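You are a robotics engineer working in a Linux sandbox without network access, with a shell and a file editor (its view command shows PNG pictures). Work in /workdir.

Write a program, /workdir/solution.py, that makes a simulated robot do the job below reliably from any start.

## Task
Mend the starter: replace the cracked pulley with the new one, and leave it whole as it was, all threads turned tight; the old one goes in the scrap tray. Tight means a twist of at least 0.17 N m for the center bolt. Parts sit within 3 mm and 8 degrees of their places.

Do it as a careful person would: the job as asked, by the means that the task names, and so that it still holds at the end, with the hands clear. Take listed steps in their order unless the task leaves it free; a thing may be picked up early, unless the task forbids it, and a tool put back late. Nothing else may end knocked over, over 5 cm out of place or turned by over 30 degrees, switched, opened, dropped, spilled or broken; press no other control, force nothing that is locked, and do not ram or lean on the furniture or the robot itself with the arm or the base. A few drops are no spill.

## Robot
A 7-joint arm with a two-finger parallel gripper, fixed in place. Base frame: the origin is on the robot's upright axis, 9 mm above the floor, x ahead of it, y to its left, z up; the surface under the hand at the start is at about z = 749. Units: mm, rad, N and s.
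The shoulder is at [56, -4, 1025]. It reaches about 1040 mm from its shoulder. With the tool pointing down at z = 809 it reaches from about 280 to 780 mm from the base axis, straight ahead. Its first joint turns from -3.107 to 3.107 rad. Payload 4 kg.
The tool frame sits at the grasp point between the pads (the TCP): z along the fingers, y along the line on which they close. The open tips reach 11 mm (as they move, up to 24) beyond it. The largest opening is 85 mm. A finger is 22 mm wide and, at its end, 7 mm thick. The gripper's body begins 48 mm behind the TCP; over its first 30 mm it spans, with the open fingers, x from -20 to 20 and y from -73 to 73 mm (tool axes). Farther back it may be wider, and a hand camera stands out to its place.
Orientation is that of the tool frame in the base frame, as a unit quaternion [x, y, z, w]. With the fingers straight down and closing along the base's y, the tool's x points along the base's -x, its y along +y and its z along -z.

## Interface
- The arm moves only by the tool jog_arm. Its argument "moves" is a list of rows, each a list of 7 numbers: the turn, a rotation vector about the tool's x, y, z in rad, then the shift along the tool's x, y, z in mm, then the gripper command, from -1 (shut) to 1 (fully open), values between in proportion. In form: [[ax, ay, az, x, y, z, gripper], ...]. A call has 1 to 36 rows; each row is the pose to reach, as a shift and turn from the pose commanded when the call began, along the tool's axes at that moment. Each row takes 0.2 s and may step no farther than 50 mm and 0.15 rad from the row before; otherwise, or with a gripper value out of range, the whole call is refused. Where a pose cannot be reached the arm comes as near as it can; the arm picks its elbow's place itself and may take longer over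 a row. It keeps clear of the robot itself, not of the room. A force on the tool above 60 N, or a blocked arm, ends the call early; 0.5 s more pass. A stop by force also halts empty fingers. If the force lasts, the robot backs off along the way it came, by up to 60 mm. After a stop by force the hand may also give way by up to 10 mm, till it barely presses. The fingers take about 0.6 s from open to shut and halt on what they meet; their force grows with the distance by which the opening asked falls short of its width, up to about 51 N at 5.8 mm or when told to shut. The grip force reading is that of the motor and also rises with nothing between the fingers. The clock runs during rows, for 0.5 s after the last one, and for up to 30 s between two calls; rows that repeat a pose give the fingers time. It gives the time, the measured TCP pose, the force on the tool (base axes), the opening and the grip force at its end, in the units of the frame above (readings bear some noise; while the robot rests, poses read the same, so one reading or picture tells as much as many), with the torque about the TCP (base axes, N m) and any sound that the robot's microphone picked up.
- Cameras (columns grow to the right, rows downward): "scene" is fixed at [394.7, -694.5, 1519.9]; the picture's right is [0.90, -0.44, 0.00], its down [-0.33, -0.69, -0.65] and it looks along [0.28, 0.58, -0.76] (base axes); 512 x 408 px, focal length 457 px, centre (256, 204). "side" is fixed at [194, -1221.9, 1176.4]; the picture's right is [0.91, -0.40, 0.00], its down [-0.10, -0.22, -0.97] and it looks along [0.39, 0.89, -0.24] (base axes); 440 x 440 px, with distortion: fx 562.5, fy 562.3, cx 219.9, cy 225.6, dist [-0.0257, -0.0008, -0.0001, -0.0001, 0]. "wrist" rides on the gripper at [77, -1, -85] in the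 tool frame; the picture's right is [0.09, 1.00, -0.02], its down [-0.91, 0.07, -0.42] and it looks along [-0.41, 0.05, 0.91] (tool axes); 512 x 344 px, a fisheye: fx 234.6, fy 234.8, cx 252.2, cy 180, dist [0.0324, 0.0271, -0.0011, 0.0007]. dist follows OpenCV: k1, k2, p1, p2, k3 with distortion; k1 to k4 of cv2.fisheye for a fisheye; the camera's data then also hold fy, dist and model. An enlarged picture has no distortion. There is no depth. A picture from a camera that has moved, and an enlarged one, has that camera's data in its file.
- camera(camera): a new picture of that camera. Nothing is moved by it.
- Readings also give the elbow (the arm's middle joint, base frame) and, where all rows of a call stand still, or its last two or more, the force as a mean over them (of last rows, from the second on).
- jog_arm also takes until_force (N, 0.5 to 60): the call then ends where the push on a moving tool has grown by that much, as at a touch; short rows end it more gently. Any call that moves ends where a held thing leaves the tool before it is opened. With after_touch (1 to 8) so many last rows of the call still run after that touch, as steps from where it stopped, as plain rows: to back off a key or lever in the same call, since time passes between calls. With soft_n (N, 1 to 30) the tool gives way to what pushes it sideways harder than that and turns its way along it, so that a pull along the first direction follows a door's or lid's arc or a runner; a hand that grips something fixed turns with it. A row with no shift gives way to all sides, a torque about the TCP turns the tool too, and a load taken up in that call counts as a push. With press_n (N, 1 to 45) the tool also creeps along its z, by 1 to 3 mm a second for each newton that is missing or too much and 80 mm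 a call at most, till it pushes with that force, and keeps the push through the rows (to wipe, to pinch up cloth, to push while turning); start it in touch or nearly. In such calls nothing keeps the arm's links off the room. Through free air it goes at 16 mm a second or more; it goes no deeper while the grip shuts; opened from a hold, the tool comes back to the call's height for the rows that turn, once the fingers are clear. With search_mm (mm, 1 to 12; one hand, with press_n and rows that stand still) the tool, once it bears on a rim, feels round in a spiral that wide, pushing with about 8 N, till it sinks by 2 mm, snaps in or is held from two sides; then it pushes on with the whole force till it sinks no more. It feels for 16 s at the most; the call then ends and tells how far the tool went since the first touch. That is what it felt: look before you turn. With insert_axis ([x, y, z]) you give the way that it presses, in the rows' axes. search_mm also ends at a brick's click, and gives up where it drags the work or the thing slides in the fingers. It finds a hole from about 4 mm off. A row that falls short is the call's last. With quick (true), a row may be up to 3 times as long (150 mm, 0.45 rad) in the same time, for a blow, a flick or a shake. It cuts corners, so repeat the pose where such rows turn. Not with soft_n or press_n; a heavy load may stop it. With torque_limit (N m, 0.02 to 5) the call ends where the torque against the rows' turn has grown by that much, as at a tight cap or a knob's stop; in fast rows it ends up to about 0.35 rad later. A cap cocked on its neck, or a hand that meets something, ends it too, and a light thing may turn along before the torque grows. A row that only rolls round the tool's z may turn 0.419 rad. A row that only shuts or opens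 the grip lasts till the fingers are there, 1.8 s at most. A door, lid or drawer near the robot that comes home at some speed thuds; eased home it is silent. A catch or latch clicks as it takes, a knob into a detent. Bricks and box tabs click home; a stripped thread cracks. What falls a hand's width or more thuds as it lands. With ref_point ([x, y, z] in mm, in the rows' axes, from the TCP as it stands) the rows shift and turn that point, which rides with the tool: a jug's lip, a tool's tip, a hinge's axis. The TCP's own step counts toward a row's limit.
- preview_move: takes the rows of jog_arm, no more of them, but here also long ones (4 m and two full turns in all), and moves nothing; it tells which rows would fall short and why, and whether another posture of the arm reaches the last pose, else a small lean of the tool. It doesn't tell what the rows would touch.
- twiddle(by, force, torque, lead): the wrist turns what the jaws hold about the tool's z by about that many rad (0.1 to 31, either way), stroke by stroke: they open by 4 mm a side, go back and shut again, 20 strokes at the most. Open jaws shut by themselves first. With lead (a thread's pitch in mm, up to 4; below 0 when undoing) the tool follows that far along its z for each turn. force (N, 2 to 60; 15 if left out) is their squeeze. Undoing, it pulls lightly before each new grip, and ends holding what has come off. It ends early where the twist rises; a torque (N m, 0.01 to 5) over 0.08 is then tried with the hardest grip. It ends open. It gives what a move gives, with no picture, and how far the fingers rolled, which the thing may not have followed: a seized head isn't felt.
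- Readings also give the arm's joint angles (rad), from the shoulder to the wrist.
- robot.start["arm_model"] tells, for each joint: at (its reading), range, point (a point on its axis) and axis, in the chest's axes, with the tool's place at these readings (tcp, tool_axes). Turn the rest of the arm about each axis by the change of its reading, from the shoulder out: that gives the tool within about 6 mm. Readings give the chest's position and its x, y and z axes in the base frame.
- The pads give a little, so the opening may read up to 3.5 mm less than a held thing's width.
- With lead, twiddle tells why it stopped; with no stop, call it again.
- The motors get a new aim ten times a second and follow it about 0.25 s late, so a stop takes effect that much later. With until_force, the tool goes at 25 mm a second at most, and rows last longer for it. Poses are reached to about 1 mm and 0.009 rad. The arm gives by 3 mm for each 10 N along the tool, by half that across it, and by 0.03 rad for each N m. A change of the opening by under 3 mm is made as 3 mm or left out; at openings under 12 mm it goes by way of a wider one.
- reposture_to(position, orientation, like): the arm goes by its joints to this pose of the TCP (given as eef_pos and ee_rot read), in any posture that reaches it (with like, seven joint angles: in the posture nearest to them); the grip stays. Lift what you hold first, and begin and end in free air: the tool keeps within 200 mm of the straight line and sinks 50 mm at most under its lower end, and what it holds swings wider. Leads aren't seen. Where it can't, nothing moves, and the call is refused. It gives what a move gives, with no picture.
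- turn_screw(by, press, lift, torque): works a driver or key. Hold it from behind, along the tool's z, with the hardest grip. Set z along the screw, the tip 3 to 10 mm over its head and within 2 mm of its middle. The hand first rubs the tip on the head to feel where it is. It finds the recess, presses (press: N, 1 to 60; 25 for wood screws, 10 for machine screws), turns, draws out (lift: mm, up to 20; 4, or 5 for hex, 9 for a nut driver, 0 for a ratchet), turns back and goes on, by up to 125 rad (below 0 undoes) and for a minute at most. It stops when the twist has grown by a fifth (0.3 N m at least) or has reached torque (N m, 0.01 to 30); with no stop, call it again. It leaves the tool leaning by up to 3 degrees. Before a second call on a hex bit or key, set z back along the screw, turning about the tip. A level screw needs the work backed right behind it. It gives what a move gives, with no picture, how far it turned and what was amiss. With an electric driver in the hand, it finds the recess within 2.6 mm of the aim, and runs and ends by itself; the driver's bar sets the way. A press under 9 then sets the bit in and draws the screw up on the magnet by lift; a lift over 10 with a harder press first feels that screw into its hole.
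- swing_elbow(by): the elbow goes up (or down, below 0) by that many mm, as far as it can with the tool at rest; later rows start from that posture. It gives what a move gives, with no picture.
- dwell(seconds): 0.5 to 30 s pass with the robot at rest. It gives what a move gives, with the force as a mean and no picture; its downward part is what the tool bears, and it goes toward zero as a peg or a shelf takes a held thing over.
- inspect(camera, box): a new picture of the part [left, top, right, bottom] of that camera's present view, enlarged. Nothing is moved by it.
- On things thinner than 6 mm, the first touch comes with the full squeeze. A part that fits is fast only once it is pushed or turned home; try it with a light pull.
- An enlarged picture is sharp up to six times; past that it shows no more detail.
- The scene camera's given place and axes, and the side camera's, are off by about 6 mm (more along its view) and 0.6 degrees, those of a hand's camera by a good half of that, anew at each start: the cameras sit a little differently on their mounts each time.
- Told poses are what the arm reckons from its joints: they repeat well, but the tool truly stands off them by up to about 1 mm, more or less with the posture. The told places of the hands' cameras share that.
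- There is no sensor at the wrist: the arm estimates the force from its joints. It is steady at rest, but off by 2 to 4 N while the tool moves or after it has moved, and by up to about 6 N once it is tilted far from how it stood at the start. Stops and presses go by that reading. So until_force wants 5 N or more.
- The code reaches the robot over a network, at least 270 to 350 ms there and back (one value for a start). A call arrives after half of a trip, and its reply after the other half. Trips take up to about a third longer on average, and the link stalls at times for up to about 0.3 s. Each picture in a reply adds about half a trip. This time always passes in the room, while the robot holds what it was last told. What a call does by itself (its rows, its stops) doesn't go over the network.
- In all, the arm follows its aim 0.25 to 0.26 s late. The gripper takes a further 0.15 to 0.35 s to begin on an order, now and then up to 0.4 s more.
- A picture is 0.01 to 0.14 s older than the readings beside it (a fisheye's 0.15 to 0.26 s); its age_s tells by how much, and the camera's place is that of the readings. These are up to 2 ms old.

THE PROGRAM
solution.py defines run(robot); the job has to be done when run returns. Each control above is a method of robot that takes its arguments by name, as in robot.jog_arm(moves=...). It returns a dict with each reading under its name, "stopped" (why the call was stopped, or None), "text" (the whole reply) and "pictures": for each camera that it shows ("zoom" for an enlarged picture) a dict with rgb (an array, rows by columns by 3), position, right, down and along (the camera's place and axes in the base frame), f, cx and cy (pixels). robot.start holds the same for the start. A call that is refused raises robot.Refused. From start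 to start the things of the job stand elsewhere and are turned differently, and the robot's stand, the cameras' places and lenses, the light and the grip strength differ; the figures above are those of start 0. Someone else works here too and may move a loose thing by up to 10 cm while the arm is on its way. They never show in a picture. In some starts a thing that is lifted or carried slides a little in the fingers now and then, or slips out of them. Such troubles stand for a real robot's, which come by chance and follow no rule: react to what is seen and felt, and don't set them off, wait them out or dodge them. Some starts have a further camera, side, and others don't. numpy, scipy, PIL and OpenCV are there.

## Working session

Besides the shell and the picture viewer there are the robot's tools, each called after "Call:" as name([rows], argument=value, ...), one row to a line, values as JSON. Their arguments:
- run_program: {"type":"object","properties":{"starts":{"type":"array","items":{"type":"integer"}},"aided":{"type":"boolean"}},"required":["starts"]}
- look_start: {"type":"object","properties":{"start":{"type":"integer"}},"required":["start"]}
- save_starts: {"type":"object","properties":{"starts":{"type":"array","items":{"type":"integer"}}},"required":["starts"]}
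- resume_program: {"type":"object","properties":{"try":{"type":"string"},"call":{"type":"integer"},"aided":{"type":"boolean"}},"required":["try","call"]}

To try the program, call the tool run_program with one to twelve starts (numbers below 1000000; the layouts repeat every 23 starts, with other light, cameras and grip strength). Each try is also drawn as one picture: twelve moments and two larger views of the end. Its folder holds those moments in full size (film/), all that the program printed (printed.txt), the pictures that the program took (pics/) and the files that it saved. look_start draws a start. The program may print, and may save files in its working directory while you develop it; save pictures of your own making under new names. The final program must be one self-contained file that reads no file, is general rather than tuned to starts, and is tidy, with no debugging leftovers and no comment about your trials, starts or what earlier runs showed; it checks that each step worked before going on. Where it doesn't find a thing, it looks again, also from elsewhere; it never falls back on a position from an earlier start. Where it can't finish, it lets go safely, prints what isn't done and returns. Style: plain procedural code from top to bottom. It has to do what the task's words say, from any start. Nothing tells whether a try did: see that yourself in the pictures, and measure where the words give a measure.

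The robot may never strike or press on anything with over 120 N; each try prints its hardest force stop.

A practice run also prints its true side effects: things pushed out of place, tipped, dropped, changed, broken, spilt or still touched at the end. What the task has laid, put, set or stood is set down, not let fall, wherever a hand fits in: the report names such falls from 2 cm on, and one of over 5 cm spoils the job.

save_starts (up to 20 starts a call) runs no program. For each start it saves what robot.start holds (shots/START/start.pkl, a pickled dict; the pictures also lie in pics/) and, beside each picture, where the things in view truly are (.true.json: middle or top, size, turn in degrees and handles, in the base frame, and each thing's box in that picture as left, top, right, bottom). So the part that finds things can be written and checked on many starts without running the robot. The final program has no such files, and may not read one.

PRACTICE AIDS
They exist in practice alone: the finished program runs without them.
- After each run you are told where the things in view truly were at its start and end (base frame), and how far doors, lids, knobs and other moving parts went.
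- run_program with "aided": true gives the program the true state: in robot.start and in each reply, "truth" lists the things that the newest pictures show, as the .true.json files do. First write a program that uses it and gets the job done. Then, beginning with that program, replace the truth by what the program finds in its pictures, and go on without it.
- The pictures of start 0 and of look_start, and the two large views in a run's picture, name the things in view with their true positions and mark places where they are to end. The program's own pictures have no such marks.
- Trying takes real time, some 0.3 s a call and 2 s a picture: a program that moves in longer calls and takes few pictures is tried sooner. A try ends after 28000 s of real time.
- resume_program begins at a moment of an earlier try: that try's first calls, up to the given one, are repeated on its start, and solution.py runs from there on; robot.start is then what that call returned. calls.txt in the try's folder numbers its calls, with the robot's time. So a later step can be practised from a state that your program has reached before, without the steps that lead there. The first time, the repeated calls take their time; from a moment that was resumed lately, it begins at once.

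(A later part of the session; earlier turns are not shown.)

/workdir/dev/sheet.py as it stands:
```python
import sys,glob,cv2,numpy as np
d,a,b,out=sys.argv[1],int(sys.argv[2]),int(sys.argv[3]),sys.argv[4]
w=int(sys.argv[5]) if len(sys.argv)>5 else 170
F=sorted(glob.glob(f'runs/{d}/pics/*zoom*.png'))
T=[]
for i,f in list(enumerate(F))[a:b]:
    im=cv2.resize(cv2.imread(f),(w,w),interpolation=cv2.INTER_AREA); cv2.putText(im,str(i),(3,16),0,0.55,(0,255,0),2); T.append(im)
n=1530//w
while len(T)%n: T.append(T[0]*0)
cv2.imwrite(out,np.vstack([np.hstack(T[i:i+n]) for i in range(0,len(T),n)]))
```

Call:
run_program(starts=[1042,1043,1044,1045,1046,1047,1048,1049,1050,1051,1052])

```text
start 1042: the program ran to its end; ended at 1317 s after 413 calls; force stops 0; side effects: none; picture: runs/045_start1042/film.png
truly, at the start (base frame, mm): new pulley middle [203.0, -665.0, 743.0], turned 97.0 degrees; starter pawl middle [429.0, -573.0, 777.0], turned -139.0 degrees; starter pawl middle [478.0, -523.0, 777.0], turned 41.0 degrees; pawl retainer middle [454.0, -548.0, 793.0], turned -139.0 degrees; center bolt middle [454.0, -548.0, 798.0], turned -139.0 degrees; cracked pulley middle [454.0, -548.0, 770.0], turned -139.0 degrees; scrap tray top [646.0, -334.0, 731.0], turned -117.0 degrees; brake fluid bottle middle [442.0, -126.0, 844.0], turned 31.0 degrees
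truly, at the end (base frame, mm): new pulley middle [454.0, -548.0, 770.0], turned -138.0 degrees; starter pawl middle [430.0, -574.0, 777.0], turned -138.0 degrees; starter pawl middle [479.0, -523.0, 777.0], turned 42.0 degrees; pawl retainer middle [454.0, -549.0, 793.0], turned -140.0 degrees; center bolt middle [454.0, -548.0, 798.0], turned -151.0 degrees; cracked pulley middle [646.0, -334.0, 747.0], turned -135.0 degrees; scrap tray top [646.0, -334.0, 731.0], turned -117.0 degrees; scrap tray middle [646.0, -334.0, 738.0], turned -117.0 degrees; brake fluid bottle middle [442.0, -126.0, 844.0], turned 31.0 degrees; cover gasket middle [957.0, -170.0, 740.0], turned -139.0 degrees
The center bolt is down and has taken a twist of 0.30 N m.
The starter is mended and the cracked pulley lies in the scrap tray.

start 1043: the program ran to its end; ended at 1216 s after 378 calls; force stops 0; side effects: none; picture: runs/045_start1043/film.png
truly, at the start (base frame, mm): new pulley middle [675.0, 22.0, 676.0], turned 31.0 degrees; starter pawl middle [688.0, -300.0, 704.0], turned -88.0 degrees; starter pawl middle [681.0, -236.0, 704.0], turned 92.0 degrees; pawl retainer middle [685.0, -268.0, 718.0], turned -88.0 degrees; center bolt middle [685.0, -268.0, 722.0], turned -88.0 degrees; cracked pulley middle [685.0, -268.0, 699.0], turned -88.0 degrees; scrap tray top [625.0, -461.0, 667.0], turned -76.0 degrees; chain lube can middle [371.0, -379.0, 744.0], turned -108.0 degrees
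truly, at the end (base frame, mm): new pulley middle [685.0, -268.0, 699.0], turned -88.0 degrees; starter pawl middle [688.0, -300.0, 704.0], turned -89.0 degrees; starter pawl middle [681.0, -236.0, 704.0], turned 91.0 degrees; pawl retainer middle [685.0, -268.0, 718.0], turned -89.0 degrees; center bolt middle [685.0, -268.0, 722.0], turned 30.0 degrees; cracked pulley middle [625.0, -461.0, 680.0], turned -91.0 degrees; scrap tray top [625.0, -461.0, 667.0], turned -76.0 degrees; scrap tray middle [625.0, -461.0, 673.0], turned -76.0 degrees; chain lube can middle [371.0, -379.0, 744.0], turned -108.0 degrees; spray can middle [570.0, -666.0, 755.0], turned 78.0 degrees; leaflet middle [912.0, -373.0, 786.0], turned -87.0 degrees
The center bolt is down and has taken a twist of 0.30 N m.
The starter is mended and the cracked pulley lies in the scrap tray.

start 1044: the program ran to its end; ended at 1083 s after 359 calls; force stops 0; side effects: none; picture: runs/045_start1044/film.png
truly, at the start (base frame, mm): new pulley middle [626.0, 105.0, 822.0], turned -101.0 degrees; starter pawl middle [734.0, -189.0, 855.0], turned -76.0 degrees; starter pawl middle [712.0, -121.0, 855.0], turned 104.0 degrees; pawl retainer middle [723.0, -155.0, 871.0], turned -76.0 degrees; center bolt middle [723.0, -155.0, 876.0], turned -76.0 degrees; cracked pulley middle [723.0, -155.0, 848.0], turned -76.0 degrees; scrap tray top [613.0, -379.0, 811.0], turned -94.0 degrees; brake fluid bottle middle [494.0, -127.0, 925.0], turned -126.0 degrees; spray bottle middle [406.0, 43.0, 947.0], turned 29.0 degrees; scrap tray middle [613.0, -379.0, 818.0], turned -94.0 degrees
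truly, at the end (base frame, mm): new pulley middle [723.0, -155.0, 848.0], turned -76.0 degrees; starter pawl middle [734.0, -189.0, 855.0], turned -76.0 degrees; starter pawl middle [712.0, -121.0, 855.0], turned 103.0 degrees; pawl retainer middle [723.0, -156.0, 871.0], turned -76.0 degrees; center bolt middle [723.0, -155.0, 876.0], turned -38.0 degrees; cracked pulley middle [615.0, -379.0, 826.0], turned -113.0 degrees; scrap tray top [614.0, -379.0, 811.0], turned -94.0 degrees; scrap tray middle [614.0, -379.0, 818.0], turned -94.0 degrees; brake fluid bottle middle [494.0, -127.0, 925.0], turned -126.0 degrees; paint can middle [959.0, -443.0, 889.0], turned -84.0 degrees; spray bottle middle [406.0, 43.0, 947.0], turned 29.0 degrees
The center bolt is down and has taken a twist of 0.30 N m.
The starter is mended and the cracked pulley lies in the scrap tray.

start 1045: the program ran to its end; ended at 1141 s after 364 calls; force stops 0; side effects: none; picture: runs/045_start1045/film.png
truly, at the start (base frame, mm): new pulley middle [467.0, -447.0, 655.0], turned -46.0 degrees; starter pawl middle [572.0, -313.0, 685.0], turned -95.0 degrees; starter pawl middle [573.0, -243.0, 685.0], turned 85.0 degrees; pawl retainer middle [572.0, -278.0, 700.0], turned -95.0 degrees; center bolt middle [572.0, -278.0, 704.0], turned -95.0 degrees; cracked pulley middle [572.0, -278.0, 679.0], turned -95.0 degrees; scrap tray top [581.0, -2.0, 644.0], turned -89.0 degrees; chain lube can middle [371.0, -258.0, 722.0], turned 70.0 degrees; spray can middle [372.0, -135.0, 732.0], turned 27.0 degrees; scrap tray middle [581.0, -2.0, 651.0], turned -89.0 degrees
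truly, at the end (base frame, mm): new pulley middle [572.0, -278.0, 679.0], turned -95.0 degrees; starter pawl middle [573.0, -313.0, 685.0], turned -96.0 degrees; starter pawl middle [573.0, -243.0, 685.0], turned 85.0 degrees; pawl retainer middle [573.0, -278.0, 700.0], turned -96.0 degrees; center bolt middle [572.0, -278.0, 704.0], turned -75.0 degrees; cracked pulley middle [581.0, -1.0, 659.0], turned -68.0 degrees; scrap tray top [581.0, -2.0, 644.0], turned -89.0 degrees; scrap tray middle [581.0, -2.0, 651.0], turned -89.0 degrees; spray can middle [372.0, -135.0, 732.0], turned 27.0 degrees; cover gasket middle [658.0, 275.0, 649.0], turned -95.0 degrees; spark plug middle [539.0, 354.0, 683.0], turned -95.0 degrees; chain lube can middle [371.0, -258.0, 722.0], turned 70.0 degrees; valve cover middle [718.0, 413.0, 675.0], turned -119.0 degrees
The center bolt is down and has taken a twist of 0.30 N m.
The starter is mended and the cracked pulley lies in the scrap tray.

start 1046: the program ran to its end; ended at 1078 s after 368 calls; force stops 0; side effects: none; picture: runs/045_start1046/film.png
truly, at the start (base frame, mm): new pulley middle [656.0, 207.0, 807.0], turned 89.0 degrees; starter pawl middle [672.0, -125.0, 839.0], turned -79.0 degrees; pawl retainer middle [662.0, -88.0, 855.0], turned -79.0 degrees; center bolt middle [662.0, -88.0, 859.0], turned -79.0 degrees; cracked pulley middle [662.0, -88.0, 833.0], turned -79.0 degrees; scrap tray top [704.0, -341.0, 796.0], turned -54.0 degrees; spray bottle middle [419.0, -78.0, 930.0], turned -106.0 degrees; spray can middle [477.0, 125.0, 893.0], turned -150.0 degrees
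truly, at the end (base frame, mm): new pulley middle [662.0, -88.0, 833.0], turned 102.0 degrees; starter pawl middle [673.0, -124.0, 839.0], turned -78.0 degrees; pawl retainer middle [662.0, -87.0, 855.0], turned -79.0 degrees; center bolt middle [662.0, -88.0, 859.0], turned -49.0 degrees; cracked pulley middle [704.0, -341.0, 811.0], turned -113.0 degrees; scrap tray top [704.0, -341.0, 796.0], turned -54.0 degrees; scrap tray middle [704.0, -341.0, 803.0], turned -54.0 degrees; spray bottle middle [419.0, -78.0, 930.0], turned -106.0 degrees
The center bolt is down and has taken a twist of 0.30 N m.
The starter is mended and the cracked pulley lies in the scrap tray.

start 1047: the program ran to its end; ended at 1108 s after 372 calls; force stops 0; side effects: none; picture: runs/045_start1047/film.png
truly, at the start (base frame, mm): new pulley middle [493.0, -314.0, 747.0], turned -18.0 degrees; starter pawl middle [357.0, -556.0, 777.0], turned -129.0 degrees; starter pawl middle [396.0, -500.0, 777.0], turned 51.0 degrees; pawl retainer middle [376.0, -528.0, 791.0], turned -129.0 degrees; center bolt middle [376.0, -528.0, 795.0], turned -129.0 degrees; cracked pulley middle [376.0, -528.0, 770.0], turned -129.0 degrees; scrap tray top [230.0, -662.0, 737.0], turned -144.0 degrees; spray can middle [291.0, -237.0, 825.0], turned 58.0 degrees; spark plug middle [709.0, 14.0, 779.0], turned -129.0 degrees
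truly, at the end (base frame, mm): new pulley middle [377.0, -528.0, 770.0], turned -129.0 degrees; starter pawl middle [358.0, -556.0, 777.0], turned -129.0 degrees; pawl retainer middle [376.0, -528.0, 791.0], turned -129.0 degrees; center bolt middle [376.0, -528.0, 795.0], turned 26.0 degrees; cracked pulley middle [230.0, -662.0, 751.0], turned -135.0 degrees; scrap tray top [230.0, -662.0, 737.0], turned -144.0 degrees; scrap tray middle [230.0, -662.0, 743.0], turned -144.0 degrees; leaflet middle [504.0, -722.0, 856.0], turned -134.0 degrees; paint can middle [151.0, -377.0, 806.0], turned 125.0 degrees; spray can middle [291.0, -237.0, 825.0], turned 58.0 degrees
The center bolt is down and has taken a twist of 0.30 N m.
The starter is mended and the cracked pulley lies in the scrap tray.

start 1048: the program ran to its end; ended at 1227 s after 382 calls; force stops 0; side effects: none; picture: runs/045_start1048/film.png
truly, at the start (base frame, mm): new pulley middle [680.0, -254.0, 794.0], turned 158.0 degrees; starter pawl middle [744.0, -116.0, 826.0], turned -79.0 degrees; starter pawl middle [724.0, -45.0, 826.0], turned 101.0 degrees; pawl retainer middle [734.0, -80.0, 841.0], turned -79.0 degrees; center bolt middle [734.0, -80.0, 845.0], turned -79.0 degrees; cracked pulley middle [734.0, -80.0, 819.0], turned -79.0 degrees; scrap tray top [699.0, 298.0, 783.0], turned -53.0 degrees; brake fluid bottle middle [390.0, 388.0, 899.0], turned 144.0 degrees; spark plug socket middle [568.0, 66.0, 830.0], turned -133.0 degrees; scrap tray middle [699.0, 298.0, 790.0], turned -53.0 degrees
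truly, at the end (base frame, mm): new pulley middle [734.0, -80.0, 819.0], turned 100.0 degrees; starter pawl middle [743.0, -116.0, 826.0], turned -80.0 degrees; starter pawl middle [726.0, -45.0, 826.0], turned 100.0 degrees; pawl retainer middle [735.0, -81.0, 841.0], turned -80.0 degrees; center bolt middle [734.0, -80.0, 845.0], turned 80.0 degrees; cracked pulley middle [698.0, 298.0, 798.0], turned -23.0 degrees; scrap tray top [699.0, 298.0, 783.0], turned -53.0 degrees; scrap tray middle [699.0, 298.0, 790.0], turned -53.0 degrees; spark plug socket middle [568.0, 66.0, 830.0], turned -133.0 degrees; brake fluid bottle middle [390.0, 388.0, 899.0], turned 144.0 degrees; cover gasket middle [655.0, 561.0, 793.0], turned -79.0 degrees; spark plug middle [497.0, 614.0, 833.0], turned -79.0 degrees
The center bolt is down and has taken a twist of 0.30 N m.
The starter is mended and the cracked pulley lies in the scrap tray.

start 1049: the program ran to its end; ended at 1235 s after 394 calls; force stops 0; side effects: none; picture: runs/045_start1049/film.png
truly, at the start (base frame, mm): new pulley middle [304.0, -477.0, 753.0], turned -85.0 degrees; starter pawl middle [544.0, -439.0, 784.0], turned -102.0 degrees; starter pawl middle [553.0, -369.0, 784.0], turned 78.0 degrees; pawl retainer middle [548.0, -404.0, 799.0], turned -102.0 degrees; center bolt middle [548.0, -404.0, 803.0], turned -102.0 degrees; cracked pulley middle [548.0, -404.0, 778.0], turned -102.0 degrees; scrap tray top [713.0, -98.0, 742.0], turned -73.0 degrees; spark plug middle [596.0, 235.0, 786.0], turned -102.0 degrees; scrap tray middle [713.0, -98.0, 749.0], turned -73.0 degrees; cover gasket middle [698.0, 146.0, 747.0], turned -102.0 degrees
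truly, at the end (base frame, mm): new pulley middle [548.0, -404.0, 778.0], turned -102.0 degrees; starter pawl middle [544.0, -438.0, 784.0], turned -101.0 degrees; starter pawl middle [553.0, -369.0, 784.0], turned 78.0 degrees; pawl retainer middle [548.0, -404.0, 799.0], turned -102.0 degrees; center bolt middle [548.0, -404.0, 803.0], turned 23.0 degrees; cracked pulley middle [713.0, -97.0, 757.0], turned -68.0 degrees; scrap tray top [713.0, -98.0, 742.0], turned -73.0 degrees; scrap tray middle [713.0, -98.0, 749.0], turned -73.0 degrees; cover gasket middle [698.0, 146.0, 747.0], turned -102.0 degrees; spark plug middle [596.0, 235.0, 786.0], turned -102.0 degrees; cover bolt middle [605.0, 280.0, 760.0], turned -102.0 degrees
The center bolt is down and has taken a twist of 0.30 N m.
The starter is mended and the cracked pulley lies in the scrap tray.

start 1050: the program ran to its end; ended at 1293 s after 407 calls; force stops 0; side effects: none; picture: runs/045_start1050/film.png
truly, at the start (base frame, mm): new pulley middle [377.0, -425.0, 711.0], turned -98.0 degrees; starter pawl middle [602.0, -387.0, 743.0], turned -104.0 degrees; starter pawl middle [615.0, -314.0, 743.0], turned 76.0 degrees; pawl retainer middle [609.0, -350.0, 759.0], turned -104.0 degrees; center bolt middle [609.0, -350.0, 763.0], turned -104.0 degrees; cracked pulley middle [609.0, -350.0, 736.0], turned -104.0 degrees; scrap tray top [661.0, -100.0, 699.0], turned -98.0 degrees; mineral spirits bottle middle [400.0, -223.0, 815.0], turned 90.0 degrees
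truly, at the end (base frame, mm): new pulley middle [609.0, -350.0, 736.0], turned -105.0 degrees; starter pawl middle [602.0, -386.0, 743.0], turned -105.0 degrees; starter pawl middle [615.0, -313.0, 743.0], turned 75.0 degrees; pawl retainer middle [609.0, -350.0, 759.0], turned -103.0 degrees; center bolt middle [609.0, -350.0, 763.0], turned 13.0 degrees; cracked pulley middle [661.0, -99.0, 715.0], turned -68.0 degrees; scrap tray top [661.0, -100.0, 699.0], turned -98.0 degrees; scrap tray middle [661.0, -100.0, 706.0], turned -98.0 degrees; mineral spirits bottle middle [400.0, -223.0, 815.0], turned 90.0 degrees; leaflet middle [858.0, -391.0, 824.0], turned -104.0 degrees; cover gasket middle [790.0, 209.0, 708.0], turned -104.0 degrees
The center bolt is down and has taken a twist of 0.30 N m.
The starter is mended and the cracked pulley lies in the scrap tray.

start 1051: the program ran to its end; ended at 1108 s after 383 calls; force stops 0; side effects: none; picture: runs/045_start1051/film.png
truly, at the start (base frame, mm): new pulley middle [358.0, -307.0, 672.0], turned -84.0 degrees; starter pawl middle [573.0, -318.0, 700.0], turned -102.0 degrees; starter pawl middle [581.0, -253.0, 700.0], turned 78.0 degrees; pawl retainer middle [577.0, -285.0, 714.0], turned -102.0 degrees; center bolt middle [577.0, -285.0, 718.0], turned -102.0 degrees; cracked pulley middle [577.0, -285.0, 695.0], turned -102.0 degrees; scrap tray top [579.0, -39.0, 662.0], turned -88.0 degrees
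truly, at the end (base frame, mm): new pulley middle [577.0, -285.0, 695.0], turned -101.0 degrees; starter pawl middle [573.0, -318.0, 700.0], turned -101.0 degrees; starter pawl middle [581.0, -253.0, 700.0], turned 79.0 degrees; pawl retainer middle [578.0, -285.0, 714.0], turned -102.0 degrees; center bolt middle [577.0, -285.0, 718.0], turned 47.0 degrees; cracked pulley middle [580.0, -38.0, 675.0], turned -68.0 degrees; scrap tray top [579.0, -39.0, 662.0], turned -88.0 degrees; scrap tray middle [579.0, -39.0, 668.0], turned -88.0 degrees; cover gasket middle [727.0, 252.0, 669.0], turned -102.0 degrees; spark plug middle [611.0, 347.0, 703.0], turned -102.0 degrees
The center bolt is down and has taken a twist of 0.30 N m.
The starter is mended and the cracked pulley lies in the scrap tray.

start 1052: the program ran to its end; ended at 1215 s after 410 calls; force stops 0; side effects: none; picture: runs/045_start1052/film.png
truly, at the start (base frame, mm): new pulley middle [735.0, 136.0, 693.0], turned 136.0 degrees; starter pawl middle [727.0, -230.0, 725.0], turned -80.0 degrees; starter pawl middle [710.0, -160.0, 725.0], turned 100.0 degrees; pawl retainer middle [718.0, -195.0, 740.0], turned -80.0 degrees; center bolt middle [718.0, -195.0, 744.0], turned -80.0 degrees; cracked pulley middle [718.0, -195.0, 718.0], turned -80.0 degrees; scrap tray top [474.0, -330.0, 682.0], turned -108.0 degrees; scrap tray middle [474.0, -330.0, 689.0], turned -108.0 degrees
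truly, at the end (base frame, mm): new pulley middle [718.0, -195.0, 718.0], turned 100.0 degrees; starter pawl middle [727.0, -230.0, 725.0], turned -80.0 degrees; starter pawl middle [709.0, -160.0, 725.0], turned 100.0 degrees; pawl retainer middle [718.0, -194.0, 740.0], turned -80.0 degrees; center bolt middle [718.0, -195.0, 744.0], turned 107.0 degrees; cracked pulley middle [475.0, -330.0, 697.0], turned -90.0 degrees; scrap tray top [474.0, -330.0, 682.0], turned -108.0 degrees; scrap tray middle [474.0, -330.0, 689.0], turned -108.0 degrees
The center bolt is down and has taken a twist of 0.30 N m.
The starter is mended and the cracked pulley lies in the scrap tray.
```

```bash
cd /workdir && cat > dev/extras.py <<'E'
import glob,json,sys,cv2,numpy as np
rows=[]
def tile(f,txt,w=100):
    im=cv2.resize(cv2.imread(f),(w,w),interpolation=cv2.INTER_AREA); cv2.putText(im,txt,(2,12),0,0.42,(0,255,0),1); return im
seat=[];ext=[]
for d in sorted(glob.glob('runs/043_*')+glob.glob('runs/045_*')):
    F=sorted(glob.glob(d+'/pics/*zoom*.png')); s=d[-4:]
    L=[l for l in open(d+'/calls.txt').read().split('\n') if l]; idx=[i for i,l in enumerate(L) if 'inspect' in l]
    tw=[i for i,l in enumerate(L) if 'twiddle' in l]
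    k=max(j for j,i in enumerate(idx) if i<tw[-1])
    print(s,len(F),'twiddles',len(tw),'last look before tightening',k,end=' | ')
    if d[5:8]=='045' and len(F)>49: ext.append(s)
    off=6 if s in('1036','1041') else 3
    seat.append(tile(F[k-off],f'{s}/{k-off}'))
    if s in('1046','1047'): rows+= [tile(F[k-9],f'{s}/{k-9}'),tile(F[k-6],f'{s}/{k-6}')]
T=seat+rows
while len(T)%14: T.append(T[0]*0)
cv2.imwrite('dev/b.png',np.vstack([np.hstack(T[i:i+14]) for i in range(0,len(T),14)])); print('\n',ext)
E
python3 dev/extras.py
```

```text
1030 49 twiddles 6 last look before tightening 42 | 1031 49 twiddles 6 last look before tightening 42 | 1032 49 twiddles 6 last look before tightening 42 | 1033 53 twiddles 6 last look before tightening 46 | 1034 52 twiddles 7 last look before tightening 45 | 1035 55 twiddles 6 last look before tightening 45 | 1036 52 twiddles 6 last look before tightening 45 | 1037 49 twiddles 7 last look before tightening 42 | 1038 49 twiddles 6 last look before tightening 42 | 1039 49 twiddles 6 last look before tightening 42 | 1040 73 twiddles 6 last look before tightening 66 | 1041 52 twiddles 7 last look before tightening 45 | 1042 52 twiddles 8 last look before tightening 45 | 1043 49 twiddles 8 last look before tightening 42 | 1044 49 twiddles 6 last look before tightening 42 | 1045 49 twiddles 6 last look before tightening 42 | 1046 49 twiddles 6 last look before tightening 42 | 1047 49 twiddles 6 last look before tightening 42 | 1048 49 twiddles 8 last look before tightening 42 | 1049 52 twiddles 7 last look before tightening 42 | 1050 52 twiddles 6 last look before tightening 45 | 1051 53 twiddles 6 last look before tightening 46 | 1052 52 twiddles 9 last look before tightening 45 | 
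 ['1042', '1049', '1050', '1051', '1052']
```

View /workdir/dev/b.png

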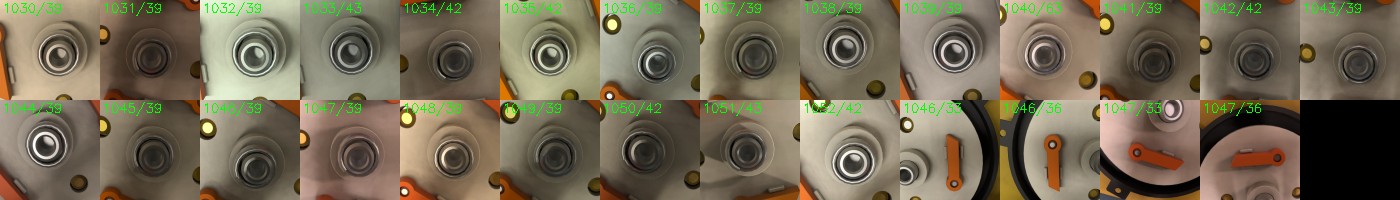

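```bash
cd /workdir && i=0; for s in 1042 1049 1050 1051 1052; do i=$((i+1)); python3 dev/sheet.py 045_start$s 6 200 /tmp/$i.png 63; done; python3 -c "
import cv2,numpy as np
cv2.imwrite('dev/a.png',np.vstack([np.vstack([cv2.imread(f'/tmp/{i}.png'),np.full((8,1512,3),255,np.uint8)]) for i in range(1,6)]))"; md5sum solution.py dev/final_043.py runs/045_start1052/solution.py; grep -nE "#" solution.py | grep -v -- "-----" | cut -c1-170
```

```text
a38751b1f85d0cab3e7a12daf614995c  solution.py
a38751b1f85d0cab3e7a12daf614995c  dev/final_043.py
a38751b1f85d0cab3e7a12daf614995c  runs/045_start1052/solution.py
16:SHORTEST_ARM, LONGEST_ARM = 290.0, 726.0  # from the shoulder to the wrist
17:HAND = 310.0  # from the wrist to the TCP
20:LEAN_BACK, LEAN_FORWARD, LEAN_FAR_FORWARD = 1.0, -0.3, -0.8  # for rolling a part over
22:# Levels of the usual starter above the bench. The one at hand is measured and they are scaled to it.
24:PULLEY_FACE = 15.6  # above its own underside
26:FULL_TWIST, LEAST_TWIST = 0.3, 0.21  # N m; the center bolt needs 0.17
29:S = {}  # all that is known so far: the hand's pose and aim, the starter's measures, the bench and each part
116:# An outline has one row per point: x, y, z, the level outward normal, and when it shows
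117:# (0 always, 1 on a wall that faces the camera, -1 on one that faces away).
481:# A part's origin is the middle of its underside. Its face is the level piece of its outline that a search
482:# looks for, period the turn after which it looks the same (0 if it is round), and its bumps are further
483:# points on which a finger could land.
973:# A goal has a place, a yaw (None where any will do), the depth to which the part slides on there,
974:# and the tray if it lies in that.
1096:        searches, slack = (0,), 3.5  # the bolt guides it, and the spring may hold it up a little
1209:                loosen_bolt()  # its thread may have caught again
1253:            turn_bolt(feel_bolt(), 6, torque=LEAST_TWIST)  # one that binds is worked to and fro
1268:            twist = max(twist - 0.03, LEAST_TWIST)  # the pads may slip short of the full twist
1270:            turn_bolt(top, -4)  # it binds too early, so it is backed off
```

View /workdir/dev/a.png

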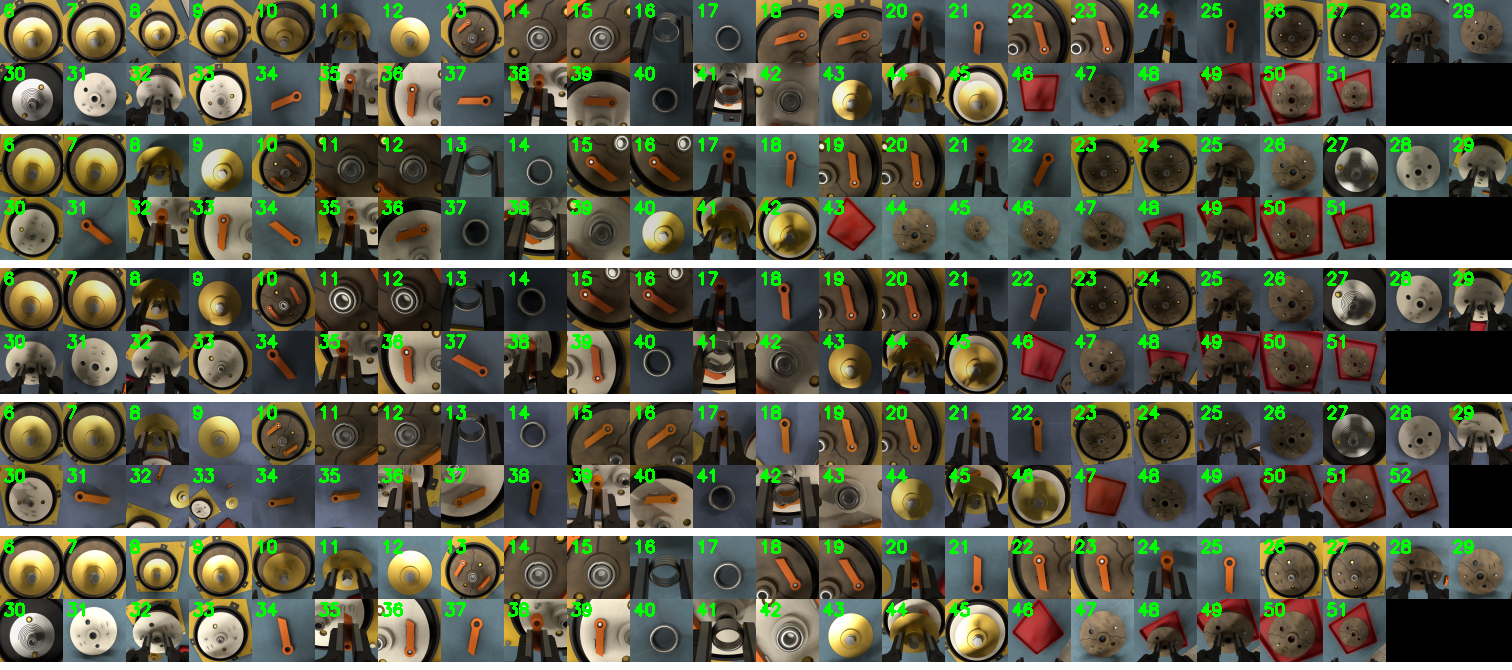

